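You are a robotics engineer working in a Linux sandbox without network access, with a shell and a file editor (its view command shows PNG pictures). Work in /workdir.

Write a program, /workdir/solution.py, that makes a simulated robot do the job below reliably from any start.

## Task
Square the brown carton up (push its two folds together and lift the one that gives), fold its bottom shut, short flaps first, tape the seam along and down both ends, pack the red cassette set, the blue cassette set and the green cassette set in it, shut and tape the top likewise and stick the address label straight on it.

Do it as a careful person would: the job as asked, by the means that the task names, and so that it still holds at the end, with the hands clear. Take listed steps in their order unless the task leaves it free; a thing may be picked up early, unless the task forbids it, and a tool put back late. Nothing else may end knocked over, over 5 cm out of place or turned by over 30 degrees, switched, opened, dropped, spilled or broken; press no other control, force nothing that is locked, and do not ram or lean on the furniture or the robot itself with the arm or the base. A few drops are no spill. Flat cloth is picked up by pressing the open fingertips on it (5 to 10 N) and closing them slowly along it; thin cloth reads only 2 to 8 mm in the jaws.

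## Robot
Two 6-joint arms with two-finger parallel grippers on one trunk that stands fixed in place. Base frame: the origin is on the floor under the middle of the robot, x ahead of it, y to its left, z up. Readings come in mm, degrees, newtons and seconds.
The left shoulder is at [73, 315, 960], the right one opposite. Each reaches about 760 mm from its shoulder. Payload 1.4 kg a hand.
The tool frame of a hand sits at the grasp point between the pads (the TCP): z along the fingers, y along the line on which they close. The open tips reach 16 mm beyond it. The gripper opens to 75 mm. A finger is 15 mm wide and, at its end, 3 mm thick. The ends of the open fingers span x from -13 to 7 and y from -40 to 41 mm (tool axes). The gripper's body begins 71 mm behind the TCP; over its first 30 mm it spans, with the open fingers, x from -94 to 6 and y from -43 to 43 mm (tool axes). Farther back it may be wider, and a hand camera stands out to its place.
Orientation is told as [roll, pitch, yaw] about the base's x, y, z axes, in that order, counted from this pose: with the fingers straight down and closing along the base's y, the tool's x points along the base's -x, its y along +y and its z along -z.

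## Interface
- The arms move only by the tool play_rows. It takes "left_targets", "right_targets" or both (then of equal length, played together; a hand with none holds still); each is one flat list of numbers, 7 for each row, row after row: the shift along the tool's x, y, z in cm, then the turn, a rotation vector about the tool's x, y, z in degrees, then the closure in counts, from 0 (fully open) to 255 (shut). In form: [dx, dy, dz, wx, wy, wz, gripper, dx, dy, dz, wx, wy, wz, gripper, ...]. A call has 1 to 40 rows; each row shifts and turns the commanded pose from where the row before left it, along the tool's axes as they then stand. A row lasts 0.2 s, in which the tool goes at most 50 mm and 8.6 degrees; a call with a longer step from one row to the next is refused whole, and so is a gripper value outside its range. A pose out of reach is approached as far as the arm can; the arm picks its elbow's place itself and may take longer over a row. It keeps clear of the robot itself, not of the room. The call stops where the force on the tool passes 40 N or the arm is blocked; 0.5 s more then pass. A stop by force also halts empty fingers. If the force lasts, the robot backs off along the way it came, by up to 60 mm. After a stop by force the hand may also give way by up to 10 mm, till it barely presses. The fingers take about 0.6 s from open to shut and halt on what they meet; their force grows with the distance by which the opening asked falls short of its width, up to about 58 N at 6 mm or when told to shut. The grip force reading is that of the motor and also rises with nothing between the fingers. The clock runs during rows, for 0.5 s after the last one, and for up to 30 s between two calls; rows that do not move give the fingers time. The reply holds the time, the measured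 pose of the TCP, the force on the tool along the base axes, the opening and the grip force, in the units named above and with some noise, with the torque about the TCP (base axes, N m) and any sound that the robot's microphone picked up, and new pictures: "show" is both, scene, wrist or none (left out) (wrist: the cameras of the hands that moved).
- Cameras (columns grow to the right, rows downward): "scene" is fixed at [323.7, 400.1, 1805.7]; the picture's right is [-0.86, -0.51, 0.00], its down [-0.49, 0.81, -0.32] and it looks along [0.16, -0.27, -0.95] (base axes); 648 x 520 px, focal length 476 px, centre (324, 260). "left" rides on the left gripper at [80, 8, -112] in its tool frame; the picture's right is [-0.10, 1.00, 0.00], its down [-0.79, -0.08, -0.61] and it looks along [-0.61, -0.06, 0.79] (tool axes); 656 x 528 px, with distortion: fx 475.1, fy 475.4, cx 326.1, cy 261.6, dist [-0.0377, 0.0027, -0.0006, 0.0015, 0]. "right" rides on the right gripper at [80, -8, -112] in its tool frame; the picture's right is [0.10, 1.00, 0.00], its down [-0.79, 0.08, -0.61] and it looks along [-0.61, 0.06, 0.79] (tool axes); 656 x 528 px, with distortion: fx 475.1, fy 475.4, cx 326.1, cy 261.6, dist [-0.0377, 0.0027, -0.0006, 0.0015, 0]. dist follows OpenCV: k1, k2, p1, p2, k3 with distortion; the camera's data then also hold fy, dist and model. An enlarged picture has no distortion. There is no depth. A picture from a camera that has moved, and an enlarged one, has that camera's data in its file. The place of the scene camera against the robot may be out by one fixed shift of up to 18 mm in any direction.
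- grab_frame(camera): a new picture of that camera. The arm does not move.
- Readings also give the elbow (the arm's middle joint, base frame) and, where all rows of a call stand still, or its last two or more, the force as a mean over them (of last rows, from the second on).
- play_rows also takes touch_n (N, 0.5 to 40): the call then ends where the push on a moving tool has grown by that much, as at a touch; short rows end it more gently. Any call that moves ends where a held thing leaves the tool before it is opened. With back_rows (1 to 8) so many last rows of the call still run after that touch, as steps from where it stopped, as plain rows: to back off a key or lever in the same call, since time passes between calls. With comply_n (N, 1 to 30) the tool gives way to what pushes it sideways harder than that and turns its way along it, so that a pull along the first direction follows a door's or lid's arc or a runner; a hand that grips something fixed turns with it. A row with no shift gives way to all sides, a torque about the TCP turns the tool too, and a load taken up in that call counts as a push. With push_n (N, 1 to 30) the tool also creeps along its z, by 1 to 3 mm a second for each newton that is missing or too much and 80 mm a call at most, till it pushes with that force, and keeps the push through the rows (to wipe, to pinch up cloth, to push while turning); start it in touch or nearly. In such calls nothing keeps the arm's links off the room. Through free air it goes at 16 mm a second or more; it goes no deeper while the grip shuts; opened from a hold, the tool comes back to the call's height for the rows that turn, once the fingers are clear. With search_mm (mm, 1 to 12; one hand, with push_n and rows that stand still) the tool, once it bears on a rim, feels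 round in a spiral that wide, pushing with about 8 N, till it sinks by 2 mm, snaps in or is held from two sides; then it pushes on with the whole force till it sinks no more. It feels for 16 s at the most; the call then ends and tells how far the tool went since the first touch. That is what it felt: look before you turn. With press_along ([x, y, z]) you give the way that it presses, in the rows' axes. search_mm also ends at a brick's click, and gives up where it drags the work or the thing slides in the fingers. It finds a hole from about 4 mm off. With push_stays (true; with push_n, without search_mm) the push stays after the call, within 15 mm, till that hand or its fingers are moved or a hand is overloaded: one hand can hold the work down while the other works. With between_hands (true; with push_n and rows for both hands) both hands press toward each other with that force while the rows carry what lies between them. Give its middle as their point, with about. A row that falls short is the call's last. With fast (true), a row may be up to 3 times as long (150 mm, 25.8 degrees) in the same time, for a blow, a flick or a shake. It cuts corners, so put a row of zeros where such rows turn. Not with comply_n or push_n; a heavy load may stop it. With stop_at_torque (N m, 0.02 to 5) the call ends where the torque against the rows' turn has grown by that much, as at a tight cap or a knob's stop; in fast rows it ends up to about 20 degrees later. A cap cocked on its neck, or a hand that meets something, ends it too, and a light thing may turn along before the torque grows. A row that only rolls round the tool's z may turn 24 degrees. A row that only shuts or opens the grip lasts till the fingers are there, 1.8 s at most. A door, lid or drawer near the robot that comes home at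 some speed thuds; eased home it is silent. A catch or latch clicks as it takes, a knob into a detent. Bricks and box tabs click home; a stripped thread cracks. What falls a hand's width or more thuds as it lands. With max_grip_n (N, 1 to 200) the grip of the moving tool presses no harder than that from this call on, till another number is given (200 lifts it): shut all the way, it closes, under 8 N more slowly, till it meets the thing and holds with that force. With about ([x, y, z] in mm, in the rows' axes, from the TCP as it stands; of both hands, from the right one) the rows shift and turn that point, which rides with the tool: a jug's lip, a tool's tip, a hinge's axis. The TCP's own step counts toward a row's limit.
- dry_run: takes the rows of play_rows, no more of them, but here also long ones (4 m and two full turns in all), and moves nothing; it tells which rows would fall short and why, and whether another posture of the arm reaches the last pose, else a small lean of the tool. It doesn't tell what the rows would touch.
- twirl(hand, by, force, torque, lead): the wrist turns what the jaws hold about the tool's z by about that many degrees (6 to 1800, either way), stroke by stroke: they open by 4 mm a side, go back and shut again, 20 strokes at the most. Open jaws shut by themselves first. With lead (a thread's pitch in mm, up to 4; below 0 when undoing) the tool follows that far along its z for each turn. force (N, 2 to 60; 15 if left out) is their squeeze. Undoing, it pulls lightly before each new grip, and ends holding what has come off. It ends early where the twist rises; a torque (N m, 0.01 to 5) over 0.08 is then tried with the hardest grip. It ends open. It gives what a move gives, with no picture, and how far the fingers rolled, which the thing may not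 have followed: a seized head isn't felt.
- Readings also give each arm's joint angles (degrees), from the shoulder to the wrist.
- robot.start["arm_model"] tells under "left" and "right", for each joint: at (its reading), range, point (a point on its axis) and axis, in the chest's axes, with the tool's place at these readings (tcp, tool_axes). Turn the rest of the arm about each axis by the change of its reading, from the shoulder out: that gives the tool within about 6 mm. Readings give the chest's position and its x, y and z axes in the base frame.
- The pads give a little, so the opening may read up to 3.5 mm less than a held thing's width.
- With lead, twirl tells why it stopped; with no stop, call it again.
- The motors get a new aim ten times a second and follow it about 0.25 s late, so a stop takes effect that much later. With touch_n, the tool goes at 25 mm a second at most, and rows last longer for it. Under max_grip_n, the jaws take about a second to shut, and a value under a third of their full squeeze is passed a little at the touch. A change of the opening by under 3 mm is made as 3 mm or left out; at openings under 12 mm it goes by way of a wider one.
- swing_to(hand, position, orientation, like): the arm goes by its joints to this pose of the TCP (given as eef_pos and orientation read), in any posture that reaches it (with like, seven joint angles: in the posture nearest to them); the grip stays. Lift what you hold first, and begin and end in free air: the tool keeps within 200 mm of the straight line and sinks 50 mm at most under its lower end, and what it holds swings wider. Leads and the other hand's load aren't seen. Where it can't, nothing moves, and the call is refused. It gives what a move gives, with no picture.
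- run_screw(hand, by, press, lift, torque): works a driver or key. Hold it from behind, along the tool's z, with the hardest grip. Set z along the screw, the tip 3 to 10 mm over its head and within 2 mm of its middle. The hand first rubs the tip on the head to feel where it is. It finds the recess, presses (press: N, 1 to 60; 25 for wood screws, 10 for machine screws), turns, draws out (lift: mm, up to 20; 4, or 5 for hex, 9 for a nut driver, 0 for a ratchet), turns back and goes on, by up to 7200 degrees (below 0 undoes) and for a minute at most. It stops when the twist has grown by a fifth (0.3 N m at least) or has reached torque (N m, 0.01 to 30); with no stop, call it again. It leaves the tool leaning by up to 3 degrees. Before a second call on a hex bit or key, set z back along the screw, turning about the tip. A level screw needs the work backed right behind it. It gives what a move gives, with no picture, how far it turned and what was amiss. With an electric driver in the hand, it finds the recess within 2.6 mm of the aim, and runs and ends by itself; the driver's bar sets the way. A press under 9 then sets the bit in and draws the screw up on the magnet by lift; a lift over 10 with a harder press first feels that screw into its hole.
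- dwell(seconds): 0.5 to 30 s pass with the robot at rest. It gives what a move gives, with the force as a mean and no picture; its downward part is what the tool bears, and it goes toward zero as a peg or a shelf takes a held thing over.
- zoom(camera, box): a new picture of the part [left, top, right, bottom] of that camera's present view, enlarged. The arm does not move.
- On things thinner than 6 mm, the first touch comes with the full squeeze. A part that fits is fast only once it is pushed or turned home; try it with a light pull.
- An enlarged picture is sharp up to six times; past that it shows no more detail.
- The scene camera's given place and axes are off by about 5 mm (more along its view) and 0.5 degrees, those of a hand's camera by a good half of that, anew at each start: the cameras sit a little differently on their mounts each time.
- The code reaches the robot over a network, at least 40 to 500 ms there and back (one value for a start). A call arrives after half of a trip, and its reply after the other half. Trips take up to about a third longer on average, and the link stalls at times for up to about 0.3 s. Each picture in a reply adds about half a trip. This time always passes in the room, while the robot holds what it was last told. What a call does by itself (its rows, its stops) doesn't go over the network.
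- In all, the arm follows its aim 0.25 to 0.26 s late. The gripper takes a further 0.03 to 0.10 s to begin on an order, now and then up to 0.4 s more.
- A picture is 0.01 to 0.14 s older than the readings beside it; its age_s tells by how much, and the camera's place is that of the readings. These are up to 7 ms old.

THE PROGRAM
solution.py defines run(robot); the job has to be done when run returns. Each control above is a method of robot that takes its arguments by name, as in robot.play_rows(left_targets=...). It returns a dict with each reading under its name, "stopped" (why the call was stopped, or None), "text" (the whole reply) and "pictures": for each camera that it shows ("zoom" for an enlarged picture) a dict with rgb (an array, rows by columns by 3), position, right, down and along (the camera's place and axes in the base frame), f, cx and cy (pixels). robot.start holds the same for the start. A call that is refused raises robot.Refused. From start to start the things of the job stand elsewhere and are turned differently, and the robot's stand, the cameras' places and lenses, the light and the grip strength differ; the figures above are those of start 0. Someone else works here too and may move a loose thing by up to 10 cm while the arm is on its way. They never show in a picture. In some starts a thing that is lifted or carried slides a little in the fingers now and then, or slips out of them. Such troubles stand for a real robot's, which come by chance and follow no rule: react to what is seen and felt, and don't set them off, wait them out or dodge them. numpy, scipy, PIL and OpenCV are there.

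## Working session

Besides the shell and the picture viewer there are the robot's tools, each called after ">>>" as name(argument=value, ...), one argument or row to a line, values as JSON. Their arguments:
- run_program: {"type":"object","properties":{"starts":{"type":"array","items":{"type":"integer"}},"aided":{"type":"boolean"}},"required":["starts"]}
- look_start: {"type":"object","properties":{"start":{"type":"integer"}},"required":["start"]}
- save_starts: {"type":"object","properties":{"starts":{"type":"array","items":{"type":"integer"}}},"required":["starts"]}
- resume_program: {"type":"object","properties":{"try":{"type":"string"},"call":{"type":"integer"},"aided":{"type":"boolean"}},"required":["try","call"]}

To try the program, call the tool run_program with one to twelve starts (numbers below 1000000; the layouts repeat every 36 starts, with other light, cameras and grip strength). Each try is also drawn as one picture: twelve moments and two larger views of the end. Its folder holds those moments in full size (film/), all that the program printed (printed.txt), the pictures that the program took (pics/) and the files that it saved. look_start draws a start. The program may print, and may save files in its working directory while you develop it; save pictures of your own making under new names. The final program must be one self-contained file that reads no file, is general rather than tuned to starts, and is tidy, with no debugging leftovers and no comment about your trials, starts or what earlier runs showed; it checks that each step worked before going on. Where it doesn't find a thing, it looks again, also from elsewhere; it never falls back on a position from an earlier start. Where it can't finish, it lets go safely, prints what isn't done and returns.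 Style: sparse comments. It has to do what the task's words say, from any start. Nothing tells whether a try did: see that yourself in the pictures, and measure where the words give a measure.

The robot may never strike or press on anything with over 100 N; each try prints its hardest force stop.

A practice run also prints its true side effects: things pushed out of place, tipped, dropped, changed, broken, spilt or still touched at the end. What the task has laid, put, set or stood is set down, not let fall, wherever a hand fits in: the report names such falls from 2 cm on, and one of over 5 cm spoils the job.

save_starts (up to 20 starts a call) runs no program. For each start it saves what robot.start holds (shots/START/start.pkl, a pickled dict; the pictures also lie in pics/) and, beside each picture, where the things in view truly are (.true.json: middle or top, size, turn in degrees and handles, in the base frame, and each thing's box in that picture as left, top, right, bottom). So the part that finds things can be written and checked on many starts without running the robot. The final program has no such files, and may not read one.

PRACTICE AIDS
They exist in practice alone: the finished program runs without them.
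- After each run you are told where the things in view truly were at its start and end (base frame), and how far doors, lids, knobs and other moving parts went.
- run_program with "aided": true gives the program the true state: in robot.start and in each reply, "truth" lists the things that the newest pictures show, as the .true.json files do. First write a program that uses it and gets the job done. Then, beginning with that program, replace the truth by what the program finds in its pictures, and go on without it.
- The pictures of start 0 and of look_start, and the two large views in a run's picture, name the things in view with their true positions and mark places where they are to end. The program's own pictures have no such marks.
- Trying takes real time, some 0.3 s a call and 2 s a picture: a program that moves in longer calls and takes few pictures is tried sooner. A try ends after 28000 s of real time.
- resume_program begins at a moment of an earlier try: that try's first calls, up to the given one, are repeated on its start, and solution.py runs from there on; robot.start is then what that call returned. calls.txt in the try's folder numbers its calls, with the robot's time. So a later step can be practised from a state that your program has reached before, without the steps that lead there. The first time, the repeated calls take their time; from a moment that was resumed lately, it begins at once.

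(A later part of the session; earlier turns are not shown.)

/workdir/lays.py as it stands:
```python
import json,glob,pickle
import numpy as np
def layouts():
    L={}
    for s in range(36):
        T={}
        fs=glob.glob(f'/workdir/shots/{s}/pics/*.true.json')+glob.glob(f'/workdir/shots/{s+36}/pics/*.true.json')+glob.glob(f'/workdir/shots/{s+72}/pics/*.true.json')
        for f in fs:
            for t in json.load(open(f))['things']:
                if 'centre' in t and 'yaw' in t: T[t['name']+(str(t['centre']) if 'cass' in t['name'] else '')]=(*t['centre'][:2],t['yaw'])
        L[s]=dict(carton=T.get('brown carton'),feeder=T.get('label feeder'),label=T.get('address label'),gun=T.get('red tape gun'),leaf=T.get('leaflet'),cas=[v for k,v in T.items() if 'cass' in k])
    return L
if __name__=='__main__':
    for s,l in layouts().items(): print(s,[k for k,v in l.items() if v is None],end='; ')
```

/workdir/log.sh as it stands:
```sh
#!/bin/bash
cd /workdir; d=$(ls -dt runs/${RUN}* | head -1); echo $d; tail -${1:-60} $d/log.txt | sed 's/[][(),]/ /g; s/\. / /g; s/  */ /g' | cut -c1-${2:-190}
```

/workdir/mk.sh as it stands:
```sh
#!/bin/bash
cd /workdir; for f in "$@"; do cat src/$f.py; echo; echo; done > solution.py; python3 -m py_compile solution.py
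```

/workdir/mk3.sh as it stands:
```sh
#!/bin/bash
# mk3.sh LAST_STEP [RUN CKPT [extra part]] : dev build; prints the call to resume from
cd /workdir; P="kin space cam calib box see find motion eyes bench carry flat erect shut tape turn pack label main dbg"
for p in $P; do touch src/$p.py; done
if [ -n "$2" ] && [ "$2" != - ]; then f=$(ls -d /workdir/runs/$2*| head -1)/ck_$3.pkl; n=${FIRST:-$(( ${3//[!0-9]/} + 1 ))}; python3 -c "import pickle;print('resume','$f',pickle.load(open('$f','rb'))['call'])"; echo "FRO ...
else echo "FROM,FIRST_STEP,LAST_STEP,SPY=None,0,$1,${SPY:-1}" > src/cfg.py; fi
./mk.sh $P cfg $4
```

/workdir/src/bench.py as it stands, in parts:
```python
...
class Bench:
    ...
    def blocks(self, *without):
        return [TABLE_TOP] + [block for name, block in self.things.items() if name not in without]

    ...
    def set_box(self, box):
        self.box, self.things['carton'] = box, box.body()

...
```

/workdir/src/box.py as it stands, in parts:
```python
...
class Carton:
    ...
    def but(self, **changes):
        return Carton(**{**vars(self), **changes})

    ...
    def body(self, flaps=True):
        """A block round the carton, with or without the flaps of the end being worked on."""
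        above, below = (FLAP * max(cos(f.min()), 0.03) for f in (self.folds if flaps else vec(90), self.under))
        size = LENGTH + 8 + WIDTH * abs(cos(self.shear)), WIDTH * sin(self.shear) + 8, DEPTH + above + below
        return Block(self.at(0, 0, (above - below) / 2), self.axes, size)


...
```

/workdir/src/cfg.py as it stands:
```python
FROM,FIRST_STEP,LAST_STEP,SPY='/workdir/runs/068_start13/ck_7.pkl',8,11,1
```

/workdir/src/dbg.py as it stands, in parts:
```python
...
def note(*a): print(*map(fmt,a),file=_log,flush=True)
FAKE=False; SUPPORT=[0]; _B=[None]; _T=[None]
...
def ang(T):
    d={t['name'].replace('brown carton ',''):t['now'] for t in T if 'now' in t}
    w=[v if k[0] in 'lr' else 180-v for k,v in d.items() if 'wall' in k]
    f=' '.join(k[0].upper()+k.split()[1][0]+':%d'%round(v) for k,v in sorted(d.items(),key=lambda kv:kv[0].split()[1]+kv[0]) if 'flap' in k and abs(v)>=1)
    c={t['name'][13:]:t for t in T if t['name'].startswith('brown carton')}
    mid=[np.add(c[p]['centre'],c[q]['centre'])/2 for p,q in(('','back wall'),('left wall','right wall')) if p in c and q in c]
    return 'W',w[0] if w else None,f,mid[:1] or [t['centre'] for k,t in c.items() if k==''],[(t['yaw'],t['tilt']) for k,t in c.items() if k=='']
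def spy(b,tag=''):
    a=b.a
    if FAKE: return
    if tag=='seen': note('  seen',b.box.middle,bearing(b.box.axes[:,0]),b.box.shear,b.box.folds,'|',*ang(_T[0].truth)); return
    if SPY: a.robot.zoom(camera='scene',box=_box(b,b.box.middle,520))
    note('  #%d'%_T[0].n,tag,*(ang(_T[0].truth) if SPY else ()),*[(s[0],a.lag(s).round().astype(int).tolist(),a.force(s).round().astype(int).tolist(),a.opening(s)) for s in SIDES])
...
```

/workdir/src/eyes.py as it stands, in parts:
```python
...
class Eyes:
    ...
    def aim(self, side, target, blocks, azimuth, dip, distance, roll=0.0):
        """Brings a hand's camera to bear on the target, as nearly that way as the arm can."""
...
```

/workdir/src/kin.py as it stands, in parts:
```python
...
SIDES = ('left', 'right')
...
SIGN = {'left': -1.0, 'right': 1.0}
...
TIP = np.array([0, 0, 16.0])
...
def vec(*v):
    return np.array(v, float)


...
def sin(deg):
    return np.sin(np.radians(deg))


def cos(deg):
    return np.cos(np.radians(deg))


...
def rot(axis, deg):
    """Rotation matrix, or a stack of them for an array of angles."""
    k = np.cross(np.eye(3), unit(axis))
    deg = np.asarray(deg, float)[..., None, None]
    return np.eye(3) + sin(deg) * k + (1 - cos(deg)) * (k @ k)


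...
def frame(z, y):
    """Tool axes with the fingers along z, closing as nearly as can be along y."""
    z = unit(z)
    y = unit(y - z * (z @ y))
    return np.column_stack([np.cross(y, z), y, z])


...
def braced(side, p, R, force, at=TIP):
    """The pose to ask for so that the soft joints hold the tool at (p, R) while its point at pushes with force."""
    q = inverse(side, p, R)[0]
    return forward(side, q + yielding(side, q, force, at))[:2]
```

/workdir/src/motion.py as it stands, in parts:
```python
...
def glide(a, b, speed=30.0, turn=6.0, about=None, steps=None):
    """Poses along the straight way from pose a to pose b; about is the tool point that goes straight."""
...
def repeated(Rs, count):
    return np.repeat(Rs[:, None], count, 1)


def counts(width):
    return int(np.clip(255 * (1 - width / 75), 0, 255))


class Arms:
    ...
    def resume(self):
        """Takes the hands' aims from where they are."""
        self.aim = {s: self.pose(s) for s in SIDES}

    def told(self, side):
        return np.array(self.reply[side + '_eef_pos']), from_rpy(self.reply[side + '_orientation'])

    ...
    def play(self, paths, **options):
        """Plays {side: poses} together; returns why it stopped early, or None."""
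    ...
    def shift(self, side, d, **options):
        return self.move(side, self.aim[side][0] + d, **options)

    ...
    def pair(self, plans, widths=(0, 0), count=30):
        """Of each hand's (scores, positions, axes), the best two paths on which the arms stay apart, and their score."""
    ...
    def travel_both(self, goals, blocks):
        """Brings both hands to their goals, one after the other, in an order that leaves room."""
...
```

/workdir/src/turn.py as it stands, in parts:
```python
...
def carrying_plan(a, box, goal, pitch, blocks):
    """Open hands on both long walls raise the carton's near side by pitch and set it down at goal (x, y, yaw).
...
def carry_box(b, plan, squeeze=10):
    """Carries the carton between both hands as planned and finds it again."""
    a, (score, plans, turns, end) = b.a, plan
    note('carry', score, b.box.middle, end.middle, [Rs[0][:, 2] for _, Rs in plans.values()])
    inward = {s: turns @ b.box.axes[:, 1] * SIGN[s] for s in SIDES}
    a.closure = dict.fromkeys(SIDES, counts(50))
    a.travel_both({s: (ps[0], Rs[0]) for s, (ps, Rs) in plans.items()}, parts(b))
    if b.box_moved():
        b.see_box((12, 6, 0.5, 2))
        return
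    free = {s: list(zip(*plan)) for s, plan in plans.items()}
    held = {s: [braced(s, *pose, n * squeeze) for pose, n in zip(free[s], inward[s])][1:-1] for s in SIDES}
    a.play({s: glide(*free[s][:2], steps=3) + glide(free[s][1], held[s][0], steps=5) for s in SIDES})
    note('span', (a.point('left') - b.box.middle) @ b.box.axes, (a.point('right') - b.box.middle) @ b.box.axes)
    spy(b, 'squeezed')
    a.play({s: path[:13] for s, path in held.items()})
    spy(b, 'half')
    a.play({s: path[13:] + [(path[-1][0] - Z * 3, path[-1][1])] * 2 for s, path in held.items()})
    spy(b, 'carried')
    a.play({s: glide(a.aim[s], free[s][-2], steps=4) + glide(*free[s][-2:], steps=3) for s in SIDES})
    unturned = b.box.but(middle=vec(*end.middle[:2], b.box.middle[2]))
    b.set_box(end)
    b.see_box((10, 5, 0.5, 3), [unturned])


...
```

View /tmp/m.png

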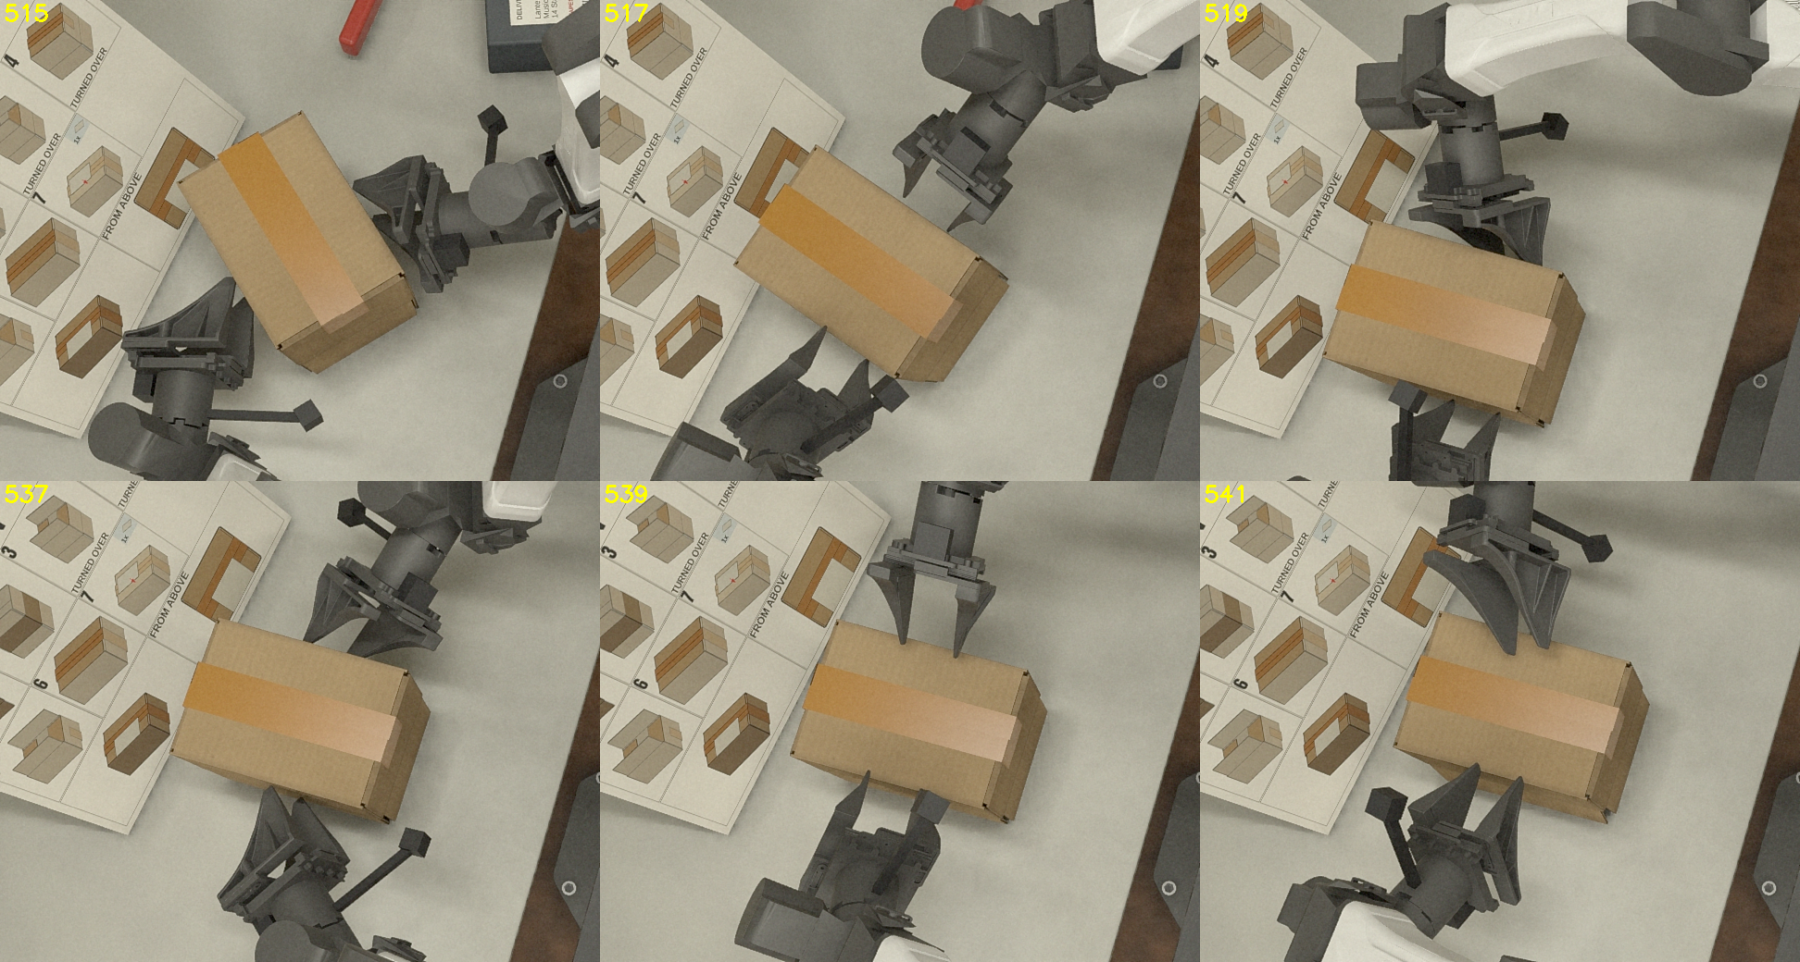

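```bash
cd /workdir && cat > src/x11.py <<'EOF'
def paddles(b, width, lean, rises, flips, force, lift=35, between=False):
    a, box = b.a, b.box
    across = box.axes[:, 1]; ahead = np.cross(across, Z); plans = {}
    rise, flip = np.array(list(itertools.product(rises, flips)), float).T[..., None]
    for side in SIDES:
        inward = across * SIGN[side]
        fingers = inward * sin(lean) + cos(lean) * (ahead * sin(rise) - Z * cos(rise))
        side_way = ahead * cos(rise) + Z * sin(rise)
        grips = np.array([frame(z, y) @ rot(Z, f[0]) for z, y, f in zip(fingers, side_way, flip)])
        Rs = repeated(grips, 3)
        tips = np.array([box.middle - inward * 100, box.middle - inward * 76, box.middle - inward * 76 + Z * lift])
        ps = tips - Rs @ TIP
        plans[side] = a.score(side, ps, Rs, width, b.blocks('carton'), [box.body()], other=False), ps, Rs
    score, plans = a.pair(plans, (width, width))
    note('=== width', width, 'lean', lean, 'force', force, 'between', between, 'score', score, [Rs[0].T @ box.axes for _, Rs in plans.values()])
    if score < 0: return
    a.closure = dict.fromkeys(SIDES, counts(width))
    a.travel_both({s: (ps[0], Rs[0]) for s, (ps, Rs) in plans.items()}, b.blocks())
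    free = {s: list(zip(*plan)) for s, plan in plans.items()}
    held = {s: [braced(s, *pose, across * SIGN[s] * force) for pose in free[s]] for s in SIDES}
    if between:
        a.play({s: glide(*free[s][:2], steps=3) for s in SIDES})
        a.play({s: [free[s][1]] * 8 + glide(*free[s][1:], steps=5) + [free[s][2]] * 5 for s in SIDES}, between_hands=True, push_n=force)
        note(a.reply['text'][:300]); spy(b, 'lifted'); a.resume(); a.command = {s: a.told(s) for s in SIDES}
        a.play({s: glide(a.aim[s], free[s][1], steps=5) for s in SIDES}); spy(b, 'down')
    else:
        a.play({s: glide(*free[s][:2], steps=3) + glide(free[s][1], held[s][1], steps=5) for s in SIDES}); spy(b, 'squeezed')
        a.play({s: glide(*held[s][1:], steps=5) for s in SIDES}); spy(b, 'lifted')
        a.reply = a.robot.dwell(seconds=2); spy(b, 'waited')
        a.play({s: glide(held[s][2], held[s][1], steps=5) for s in SIDES})
    a.play({s: glide(a.aim[s], free[s][1], steps=4) + glide(free[s][1], free[s][0], steps=3) for s in SIDES})
    true_box(b)


def true_box(b):
    spy(b, 'now')
    if not FAKE:
        W = ang(_T[0].truth); b.set_box(b.box.but(middle=vec(*(W[3][0] + vec(-10, -4, 0))[:2], 859), axes=rot(Z, W[4][0][0])))


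def extra(b):
    b.e.shift(-Z * 5.5, [b.e.whole])
    carry_box(b, carrying_plan(b.a, b.box, (450, 10, 0), 0, b.blocks('carton')))
    true_box(b)
    for width, lean, rises, flips, force in ((50, 60, (0, 20), (0,), 10), (50, 60, (0, 20), (180,), 10), (50, 60, (0, 20), (0, 180), 18),
                                             (0, 60, (0, 20), (90, -90), 10), (0, 80, (0, 45, 90), (0, 180), 10), (50, 85, (0, 30, 60, 90), (0, 180), 10)):
        paddles(b, width, lean, rises, flips, force)
    paddles(b, 50, 60, (0, 20), (0, 180), 8, between=True)
EOF
./mk3.sh 7 068 7 x11;  OMP_NUM_THREADS=1 timeout 500 python3 fake.py 13 | grep -v "slip \[\|lift 0.0\|moved?" | tail -22 | cut -c1-200
```

```text
resume /workdir/runs/068_start13/ck_7.pkl 451
carry 15.0 [474.5 -59.8 859. ] [450.  10. 859.] ([ 0.15 -0.9  -0.41] [ 0.49  0.77 -0.4 ])
span [-8.9 56.   7.5] [  6.6 -65.9  15.4]
=== width 50 lean 60 force 10 between False score 12.9 ([[-0.    0.5  -0.87] [ 1.    0.    0.  ] [ 0.   -0.87 -0.5 ]] [[-0.3   0.5   0.81] [ 0.94 -0.    0.34] [ 0.17  0.87 -0.47]])
=== width 50 lean 60 force 10 between False score 15.0 ([[ 0.   -0.5   0.87] [-1.   -0.    0.  ] [ 0.   -0.87 -0.5 ]] [[ 0.   -0.5  -0.87] [-1.   -0.   -0.  ] [-0.    0.87 -0.5 ]])
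=== width 50 lean 60 force 18 between False score 15.0 ([[-0.    0.5  -0.87] [ 1.    0.    0.  ] [ 0.   -0.87 -0.5 ]] [[ 0.   -0.5  -0.87] [-1.   -0.   -0.  ] [-0.    0.87 -0.5 ]])
=== width 0 lean 60 force 10 between False score 15.0 ([[-1.    0.   -0.  ] [ 0.    0.5  -0.87] [ 0.   -0.87 -0.5 ]] [[-1.    0.    0.  ] [ 0.    0.5   0.87] [-0.    0.87 -0.5 ]])
=== width 0 lean 80 force 10 between False score 12.4 ([[ 0.7   0.17 -0.7 ] [ 0.71  0.    0.71] [ 0.12 -0.98 -0.12]] [[ 0.7  -0.17 -0.7 ] [-0.71 -0.   -0.71] [ 0.12  0.98 -0.12]])
=== width 50 lean 85 force 10 between False score 5.9 ([[ 0.86  0.09 -0.5 ] [ 0.5  -0.    0.87] [ 0.08 -1.   -0.04]] [[ 0.5  -0.09 -0.86] [-0.87 -0.   -0.5 ] [ 0.04  1.   -0.08]])
=== width 50 lean 60 force 8 between True score 15.0 ([[-0.    0.5  -0.87] [ 1.    0.    0.  ] [ 0.   -0.87 -0.5 ]] [[ 0.   -0.5  -0.87] [-1.   -0.   -0.  ] [-0.    0.87 -0.5 ]])
time: 655.1
left_eef_pos: [237.4, 35.1, 1088.3]
left_orientation: [-9.2, -28.9, -9.9]
left_wrist_force: [0.2, -0.3, 0.9]
left_mean force: [0.43, -0.44, 0.41]
left_wrist_torque: [-0.02, 0.01, -0.02]
left_opening: 0.0
left_grasp_force: 0.1
left_joint angles: [58.5, -3.2, 0.0, 84.7, 71.8, 104.6, 42.7]


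13 ok 4s cpu 782s sim 0 !!
```

```bash
cd /workdir && ls && cat mk3.sh && cat src/x11.py && wc -l src/*.py
```

```text
__pycache__
a1.py
an.py
c0.py
c1.py
c10.py
c11.py
c2.py
c3.py
c4.py
c5.py
c6.py
c7.py
c8.py
c9.py
cal1.py
cal13.pkl
cal2.pkl
cal24.pkl
cal7.pkl
crop.py
d1.py
d2.py
d3.py
d4.py
dry.pkl
ex.py
fake.py
flex.pkl
g1.py
g2.py
g3.py
k1.py
l1.py
last.sh
lay.py
lays.py
log.sh
log.txt
mk.sh
mk2.sh
mk3.sh
mont.py
pics
res.py
runs
shots
show.py
solution.py
src
src_ctx5
src_ctx7
start0
t1.py
t2.py
t3.py
t4.py
t5.py
t6.py
t7.py
t8.py
t9.py
tab.py
tables.pkl
tools.py
top.py
#!/bin/bash
# mk3.sh LAST_STEP [RUN CKPT [extra part]] : dev build; prints the call to resume from
cd /workdir; P="kin space cam calib box see find motion eyes bench carry flat erect shut tape turn pack label main dbg"
for p in $P; do touch src/$p.py; done
if [ -n "$2" ] && [ "$2" != - ]; then f=$(ls -d /workdir/runs/$2*| head -1)/ck_$3.pkl; n=${FIRST:-$(( ${3//[!0-9]/} + 1 ))}; python3 -c "import pickle;print('resume','$f',pickle.load(open('$f','rb'))['call'])"; echo "FROM,FIRST_STEP,LAST_STEP,SPY='$f',$n,$1,${SPY:-1}" > src/cfg.py
else echo "FROM,FIRST_STEP,LAST_STEP,SPY=None,0,$1,${SPY:-1}" > src/cfg.py; fi
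./mk.sh $P cfg $4
def paddles(b, width, lean, rises, flips, force, lift=35, between=False):
    a, box = b.a, b.box
    across = box.axes[:, 1]; ahead = np.cross(across, Z); plans = {}
    rise, flip = np.array(list(itertools.product(rises, flips)), float).T[..., None]
    for side in SIDES:
        inward = across * SIGN[side]
        fingers = inward * sin(lean) + cos(lean) * (ahead * sin(rise) - Z * cos(rise))
        side_way = ahead * cos(rise) + Z * sin(rise)
        grips = np.array([frame(z, y) @ rot(Z, f[0]) for z, y, f in zip(fingers, side_way, flip)])
        Rs = repeated(grips, 3)
        tips = np.array([box.middle - inward * 100, box.middle - inward * 76, box.middle - inward * 76 + Z * lift])
        ps = tips - Rs @ TIP
        plans[side] = a.score(side, ps, Rs, width, b.blocks('carton'), [box.body()], other=False), ps, Rs
    score, plans = a.pair(plans, (width, width))
    note('=== width', width, 'lean', lean, 'force', force, 'between', between, 'score', score, [Rs[0].T @ box.axes for _, Rs in plans.values()])
    if score < 0: return
    a.closure = dict.fromkeys(SIDES, counts(width))
    a.travel_both({s: (ps[0], Rs[0]) for s, (ps, Rs) in plans.items()}, b.blocks())
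    free = {s: list(zip(*plan)) for s, plan in plans.items()}
    held = {s: [braced(s, *pose, across * SIGN[s] * force) for pose in free[s]] for s in SIDES}
    if between:
        a.play({s: glide(*free[s][:2], steps=3) for s in SIDES})
        a.play({s: [free[s][1]] * 8 + glide(*free[s][1:], steps=5) + [free[s][2]] * 5 for s in SIDES}, between_hands=True, push_n=force)
        note(a.reply['text'][:300]); spy(b, 'lifted'); a.resume(); a.command = {s: a.told(s) for s in SIDES}
        a.play({s: glide(a.aim[s], free[s][1], steps=5) for s in SIDES}); spy(b, 'down')
    else:
        a.play({s: glide(*free[s][:2], steps=3) + glide(free[s][1], held[s][1], steps=5) for s in SIDES}); spy(b, 'squeezed')
        a.play({s: glide(*held[s][1:], steps=5) for s in SIDES}); spy(b, 'lifted')
        a.reply = a.robot.dwell(seconds=2); spy(b, 'waited')
        a.play({s: glide(held[s][2], held[s][1], steps=5) for s in SIDES})
    a.play({s: glide(a.aim[s], free[s][1], steps=4) + glide(free[s][1], free[s][0], steps=3) for s in SIDES})
    true_box(b)


def true_box(b):
    spy(b, 'now')
    if not FAKE:
        W = ang(_T[0].truth); b.set_box(b.box.but(middle=vec(*(W[3][0] + vec(-10, -4, 0))[:2], 859), axes=rot(Z, W[4][0][0])))


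def extra(b):
    b.e.shift(-Z * 5.5, [b.e.whole])
    carry_box(b, carrying_plan(b.a, b.box, (450, 10, 0), 0, b.blocks('carton')))
    true_box(b)
    for width, lean, rises, flips, force in ((50, 60, (0, 20), (0,), 10), (50, 60, (0, 20), (180,), 10), (50, 60, (0, 20), (0, 180), 18),
                                             (0, 60, (0, 20), (90, -90), 10), (0, 80, (0, 45, 90), (0, 180), 10), (50, 85, (0, 30, 60, 90), (0, 180), 10)):
        paddles(b, width, lean, rises, flips, force)
    paddles(b, 50, 60, (0, 20), (0, 180), 8, between=True)
   102 src/bench.py
    65 src/box.py
   102 src/calib.py
    57 src/cam.py
    96 src/carry.py
     1 src/cfg.py
    87 src/dbg.py
    98 src/erect.py
   119 src/eyes.py
    85 src/find.py
   275 src/flat.py
   158 src/kin.py
     0 src/label.py
    32 src/main.py
   307 src/motion.py
    31 src/pack.py
     1 src/res.py
   134 src/see.py
   150 src/shut.py
   140 src/shut_ctx10.py
    94 src/shut_old.py
    89 src/space.py
   228 src/steps.py
   275 src/tape.py
    24 src/tape_old.py
    96 src/turn.py
    11 src/x0.py
    30 src/x1.py
     5 src/x10.py
    48 src/x11.py
    16 src/x2.py
    23 src/x3.py
    16 src/x4.py
    37 src/x5.py
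    50 src/x6.py
    30 src/x7.py
    20 src/x8.py
    22 src/x9.py
    31 src/x_basic.py
  3185 total
```

>>> resume_program(
  try="068_start13",
  call=451,
  aided=true,
)

```text
start 13: the program ran to its end; ended at 827 s after 100 calls; force stops 0; side effects: none; picture: runs/071_start13/film.png
truly, at the start (base frame, mm): brown carton middle [487.0, 71.0, 742.0], turned -88.0 degrees; cassette set middle [334.0, 405.0, 776.0], turned -81.0 degrees; brown carton inside top [444.0, 70.0, 813.0], turned -88.0 degrees; cassette set middle [346.0, 212.0, 776.0], turned 174.0 degrees; cassette set middle [508.0, 344.0, 776.0], turned -116.0 degrees; address label middle [305.0, -424.0, 815.0], turned -71.0 degrees; brown carton back bottom flap middle [408.0, -72.0, 751.0], turned to 0.0 degrees (shut 90.0, open 0.0); brown carton front bottom flap middle [403.0, 68.0, 742.0], turned to 0.0 degrees (shut 90.0, open 0.0); brown carton left bottom flap middle [406.0, 98.0, 748.0], turned to 0.0 degrees (shut 90.0, open 0.0); brown carton back wall middle [492.0, -68.0, 751.0], turned to 178.0 degrees (shut 90.0, open 0.0); brown carton left wall middle [485.0, 102.0, 748.0], turned to 2.0 degrees (shut 90.0, open 0.0); brown carton back top flap middle [576.0, -65.0, 751.0], turned to 0.0 degrees (shut 90.0, open 0.0); brown carton front top flap middle [570.0, 75.0, 742.0], turned to 0.0 degrees (shut 90.0, open 0.0); brown carton left top flap middle [565.0, 105.0, 748.0], turned to 0.0 degrees (shut 90.0, open 0.0); label feeder middle [330.0, -416.0, 777.0], turned -71.0 degrees
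truly, at the end (base frame, mm): brown carton middle [504.0, -71.0, 859.0], turned 1.0 degrees; cassette set middle [334.0, 405.0, 776.0], turned -81.0 degrees; brown carton inside top [503.0, 1.0, 901.0], turned 1.0 degrees; cassette set middle [352.0, 530.0, 776.0], turned -180.0 degrees; cassette set middle [479.0, 456.0, 776.0], turned -90.0 degrees; address label middle [305.0, -424.0, 815.0], turned -71.0 degrees; brown carton back wall middle [503.0, 73.0, 859.0], turned to 90.7 degrees (shut 90.0, open 0.0); brown carton back bottom flap middle [504.0, 37.0, 907.0], turned to 90.1 degrees (shut 90.0, open 0.0); brown carton front bottom flap middle [504.0, -35.0, 907.0], turned to 90.1 degrees (shut 90.0, open 0.0); brown carton front top flap middle [504.0, -71.0, 775.0], turned to -0.0 degrees (shut 90.0, open 0.0); brown carton back top flap middle [503.0, 72.0, 775.0], turned to 0.6 degrees (shut 90.0, open 0.0); brown carton left bottom flap middle [437.0, -1.0, 903.0], turned to 89.8 degrees (shut 90.0, open 0.0); brown carton right bottom flap middle [570.0, 2.0, 903.0], turned to 89.8 degrees (shut 90.0, open 0.0); brown carton left wall middle [402.0, -1.0, 859.0], turned to 89.3 degrees (shut 90.0, open 0.0); brown carton right wall middle [605.0, 3.0, 859.0], turned to 89.3 degrees (shut 90.0, open 0.0); brown carton left top flap middle [402.0, -1.0, 779.0], turned to -0.1 degrees (shut 90.0, open 0.0)
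truly, parts that move: brown carton back bottom flap turns from 90 (shut) to 0 (open) degrees: 0 at the start, 0 to 90.3 on the way, 90.1 at the end; brown carton front bottom flap turns from 90 (shut) to 0 (open) degrees: 0 at the start, 0 to 90.3 on the way, 90.1 at the end; brown carton left bottom flap turns from 90 (shut) to 0 (open) degrees: 0 at the start, 0 to 90 on the way, 89.8 at the end; brown carton back wall turns from 90 (shut) to 0 (open) degrees: 178 at the start, 90.6 to 178 on the way, 90.7 at the end; brown carton left wall turns from 90 (shut) to 0 (open) degrees: 2 at the start, 2 to 89.4 on the way, 89.3 at the end; brown carton back top flap turns from 90 (shut) to 0 (open) degrees: 0 at the start, 0 to 1.5 on the way, 0.6 at the end; brown carton front top flap turns from 90 (shut) to 0 (open) degrees: 0 at the start, -0.6 to 1.2 on the way, -0 at the end; brown carton left top flap turns from 90 (shut) to 0 (open) degrees: 0 at the start, -0.1 to 0 on the way, -0.1 at the end
```

```bash
cd /workdir && RUN=071 ./log.sh 80 220
```

```text
runs/071_start13
carry 15.0 474.5 -59.8 859 450 10 859 0.15 -0.9 -0.41 0.49 0.77 -0.4 
resync right -0.4 -10.3 -1.1 10.5 -0.6 0.9 
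moved? -1.3 0 -0.8 -0.4 82.9 1400
span -4.3 73.2 -3.8 2.6 -75.1 2.4 
 #461 squeezed W 89.4 Bb:90 Fb:90 Lb:90 Rb:90 Bt:1 Ft:1 483.5 -56 859 -41.0 90 l -15 -8 11 6 5 -1 49.7 r 10 5 14 -5 -7 0 49.7 
 #463 half W 89.4 Bb:90 Fb:90 Lb:90 Rb:90 Bt:1 Ft:1 514 -39 859 -21.0 90 l -11 -10 10 4 6 -1 49.7 r 1 7 8 -5 -8 1 49.7 
 #465 carried W 89.4 Bb:90 Fb:90 Lb:90 Rb:90 Bt:1 504.5 11 859 0.0 90 l -7 -11 8 0 7 1 49.7 r -1 10 8 -1 -7 1 49.7 
 lift 1.2 79.0 14.7 
 seen 493.7 8.1 859 0.1 88.7 90.7 87.8 90.3 84.8 | W 89.4 Bb:90 Fb:90 Lb:90 Rb:90 Bt:1 504 12 859 0.0 90 
 #474 now W 89.4 Bb:90 Fb:90 Lb:90 Rb:90 Bt:1 504 12 859 0.0 90 l 0 0 0 1 0 1 49.7 r 0 0 0 1 0 1 49.7 
=== width 50 lean 60 force 10 between False score 14.7 0 0.5 -0.87 1 0 0 0 -0.87 -0.5 -0.3 0.5 0.81 0.94 -0 0.34 0.17 0.87 -0.47 
 #478 squeezed W 89.4 Bb:90 Fb:90 Lb:90 Rb:90 Bt:1 504.5 10.5 859 0.0 90 l -3 -12 12 0 6 1 49.7 r -4 6 4 -1 -5 0 49.7 
 #480 lifted W 89.4 Bb:90 Fb:90 Lb:90 Rb:90 Bt:1 504.5 10 859 0.0 90 l -2 -11 14 -1 7 0 49.7 r -3 6 8 0 -6 0 50.0 
 #482 waited W 89.4 Bb:90 Fb:90 Lb:90 Rb:90 Bt:1 505 9.5 859 0.0 90 l -2 -11 14 0 7 -1 49.7 r -3 6 7 0 -6 -1 49.7 
 #485 now W 89.4 Bb:90 Fb:90 Lb:90 Rb:90 505 10 859 0.0 90 l 1 -1 2 -1 0 0 49.7 r -1 1 1 -1 1 0 49.7 
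=== width 50 lean 60 force 10 between False score 15.0 0 -0.5 0.87 -1 -0 0 0 -0.87 -0.5 0 -0.5 -0.87 -1 -0 -0 0 0.87 -0.5 
resync left 0.3 -0.3 1 -1.7 -1.1 1.2 
 #490 squeezed W 89.4 Bb:90 Fb:90 Lb:90 Rb:90 505 9 859 0.0 90 l -2 -4 6 -2 6 1 49.7 r -5 13 11 1 -7 0 49.7 
 #492 lifted W 89.4 Bb:90 Fb:90 Lb:90 Rb:90 505 9 859 0.0 90 l -1 -5 9 -1 6 -1 49.7 r -4 13 12 0 -6 -1 49.7 
 #494 waited W 89.4 Bb:90 Fb:90 Lb:90 Rb:90 505 9 859 0.0 90 l -2 -5 9 0 6 -1 49.7 r -5 13 12 0 -6 -1 49.7 
 #497 now W 89.4 Bb:90 Fb:90 Lb:90 Rb:90 505 9 859 0.0 90 l 1 1 0 -2 0 1 49.7 r 0 1 1 -1 0 0 49.7 
=== width 50 lean 60 force 18 between False score 15.0 0 0.5 -0.87 1 0 0 0 -0.87 -0.5 0 -0.5 -0.87 -1 -0 -0 0 0.87 -0.5 
 #501 squeezed W 89.3 Bb:90 Fb:90 Lb:90 Rb:90 505 7 859 0.0 90 l -6 -21 22 2 13 1 49.7 r -7 24 19 -2 -14 0 49.7 
 #503 lifted W 89.3 Bb:90 Fb:90 Lb:90 Rb:90 505 7 859 0.0 90 l -7 -22 23 0 12 -2 49.7 r -10 23 22 0 -14 -1 49.7 
 #505 waited W 89.3 Bb:90 Fb:90 Lb:90 Rb:90 505 7 859 0.0 90 l -7 -22 22 1 14 -1 49.7 r -10 23 21 0 -14 -1 49.7 
 #508 now W 89.4 Bb:90 Fb:90 Lb:90 Rb:90 505 7 859 0.0 90 l 1 1 1 -1 0 0 49.7 r -2 2 0 0 0 1 49.7 
=== width 0 lean 60 force 10 between False score 15.0 -1 0 -0 0 0.5 -0.87 0 -0.87 -0.5 -1 0 0 0 0.5 0.87 0 0.87 -0.5 
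resync left -0.1 0.5 -1.6 2 0.5 -0.6 
 #513 squeezed W 89.3 Bb:90 Fb:90 Lb:90 Rb:90 505 6 859 0.0 90 l -1 -5 8 -1 4 0 0.0 r -3 6 7 -2 -5 0 0.0 
 #515 lifted W 89.3 Bb:90 Fb:90 Lb:90 Rb:90 505.5 5.5 859 0.0 90 l -3 -5 7 -1 4 0 0.0 r -3 6 8 0 -4 -1 0.0 
 #517 waited W 89.3 Bb:90 Fb:90 Lb:90 Rb:90 505.5 5.5 859 0.0 90 l -3 -5 7 0 4 -1 0.0 r -2 6 7 2 -4 0 0.0 
 #520 now W 89.3 Bb:90 Fb:90 Lb:90 Rb:90 505.5 5.5 859 0.0 90 l 0 1 -2 -3 -1 0 0.0 r -1 1 -1 0 0 0 0.0 
=== width 0 lean 80 force 10 between False score 10.6 0.7 0.17 -0.7 0.71 0 0.71 0.12 -0.98 -0.12 0.7 -0.17 -0.7 -0.71 -0 -0.71 0.12 0.98 -0.12 
 #524 squeezed W 89.3 Bb:90 Fb:90 Lb:90 Rb:90 504 4.5 859 1.0 90 l -5 -4 1 0 4 -1 0.0 r -5 4 3 1 -3 0 0.0 
 #526 lifted W 89.3 Bb:90 Fb:90 Lb:90 Rb:90 503.5 4.5 890.5 1.0 90 l -5 -4 4 0 4 -2 0.0 r -5 4 5 0 -3 -2 0.0 
 #528 waited W 89.3 Bb:90 Fb:90 Lb:90 Rb:90 503.5 4.5 891 1.0 90 l -5 -4 4 0 3 -1 0.0 r -5 5 5 0 -3 -1 0.0 
 #531 now W 89.3 Bb:90 Fb:90 Lb:90 Rb:90 504 4 859 1.0 90 l -1 0 1 0 -1 -1 0.0 r -2 1 2 1 1 -1 0.0 
=== width 50 lean 85 force 10 between False score 4.1 0.86 0.09 -0.5 0.5 0 0.87 0.08 -1 -0.04 0.86 -0.09 -0.5 -0.5 -0 -0.87 0.08 1 -0.04 
 #535 squeezed W 89.3 Bb:90 Fb:90 Lb:90 Rb:90 503 3 859 1.0 90 l -3 -3 0 0 2 -1 50.0 r -4 3 2 1 -2 -1 49.7 
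 #537 lifted W 89.3 Bb:90 Fb:90 Lb:90 Rb:90 502.5 3 892.5 1.0 90 l -3 -3 2 1 3 -1 50.0 r -4 3 4 1 -2 -2 49.3 
 #539 waited W 89.3 Bb:90 Fb:90 Lb:90 Rb:90 502.5 3 892.5 1.0 90 l -3 -2 2 1 2 -1 50.0 r -4 3 4 1 -2 -1 49.3 
 #542 now W 89.3 Bb:90 Fb:90 Lb:90 Rb:90 503.5 3 859 1.0 90 l 0 0 1 0 0 -1 50.0 r -2 1 2 0 0 -2 49.3 
=== width 50 lean 60 force 8 between True score 15.0 0 0.5 -0.87 1 0 -0 -0 -0.87 -0.5 0 0.5 0.87 1 0 0 0 0.87 -0.5 
time: 822.9
left_eef_pos: 501.1 88.6 894.6 
left_orientation: 2.2 -55.7 -88.4 
left_wrist_force: 0.3 8.1 -1.4 
left_mean force: 0.05 8.11 -1.11 
left_wrist_torque: 0.0 -0.01 -0.23 
left_opening: 50.0
left_grasp_force: 0.1
left_joint angles: 13.0 35.9 0.0 86.7 34.0 37.9 -62.7 
l
 #547 lifted W 89.3 Bb:90 Fb:90 Lb:90 Rb:90 503.5 4.5 859 1.0 90 l -2 0 12 0 8 -1 50.0 r -2 -5 7 1 -8 -1 49.3 
 #549 down W 89.3 Bb:90 Fb:90 Lb:90 Rb:90 503.5 2.5 859 2.0 90 l -1 3 -3 -1 7 0 50.0 r -1 -3 -2 0 -7 1 49.3 
 #551 now W 89.3 Bb:90 Fb:90 Lb:90 Rb:90 503.5 1 859 1.0 90 l 1 14 -9 0 -1 1 50.0 r 1 -8 -5 -1 1 0 49.3 
== checkpoint x call 551 t 827.0 cpu 6.4
```

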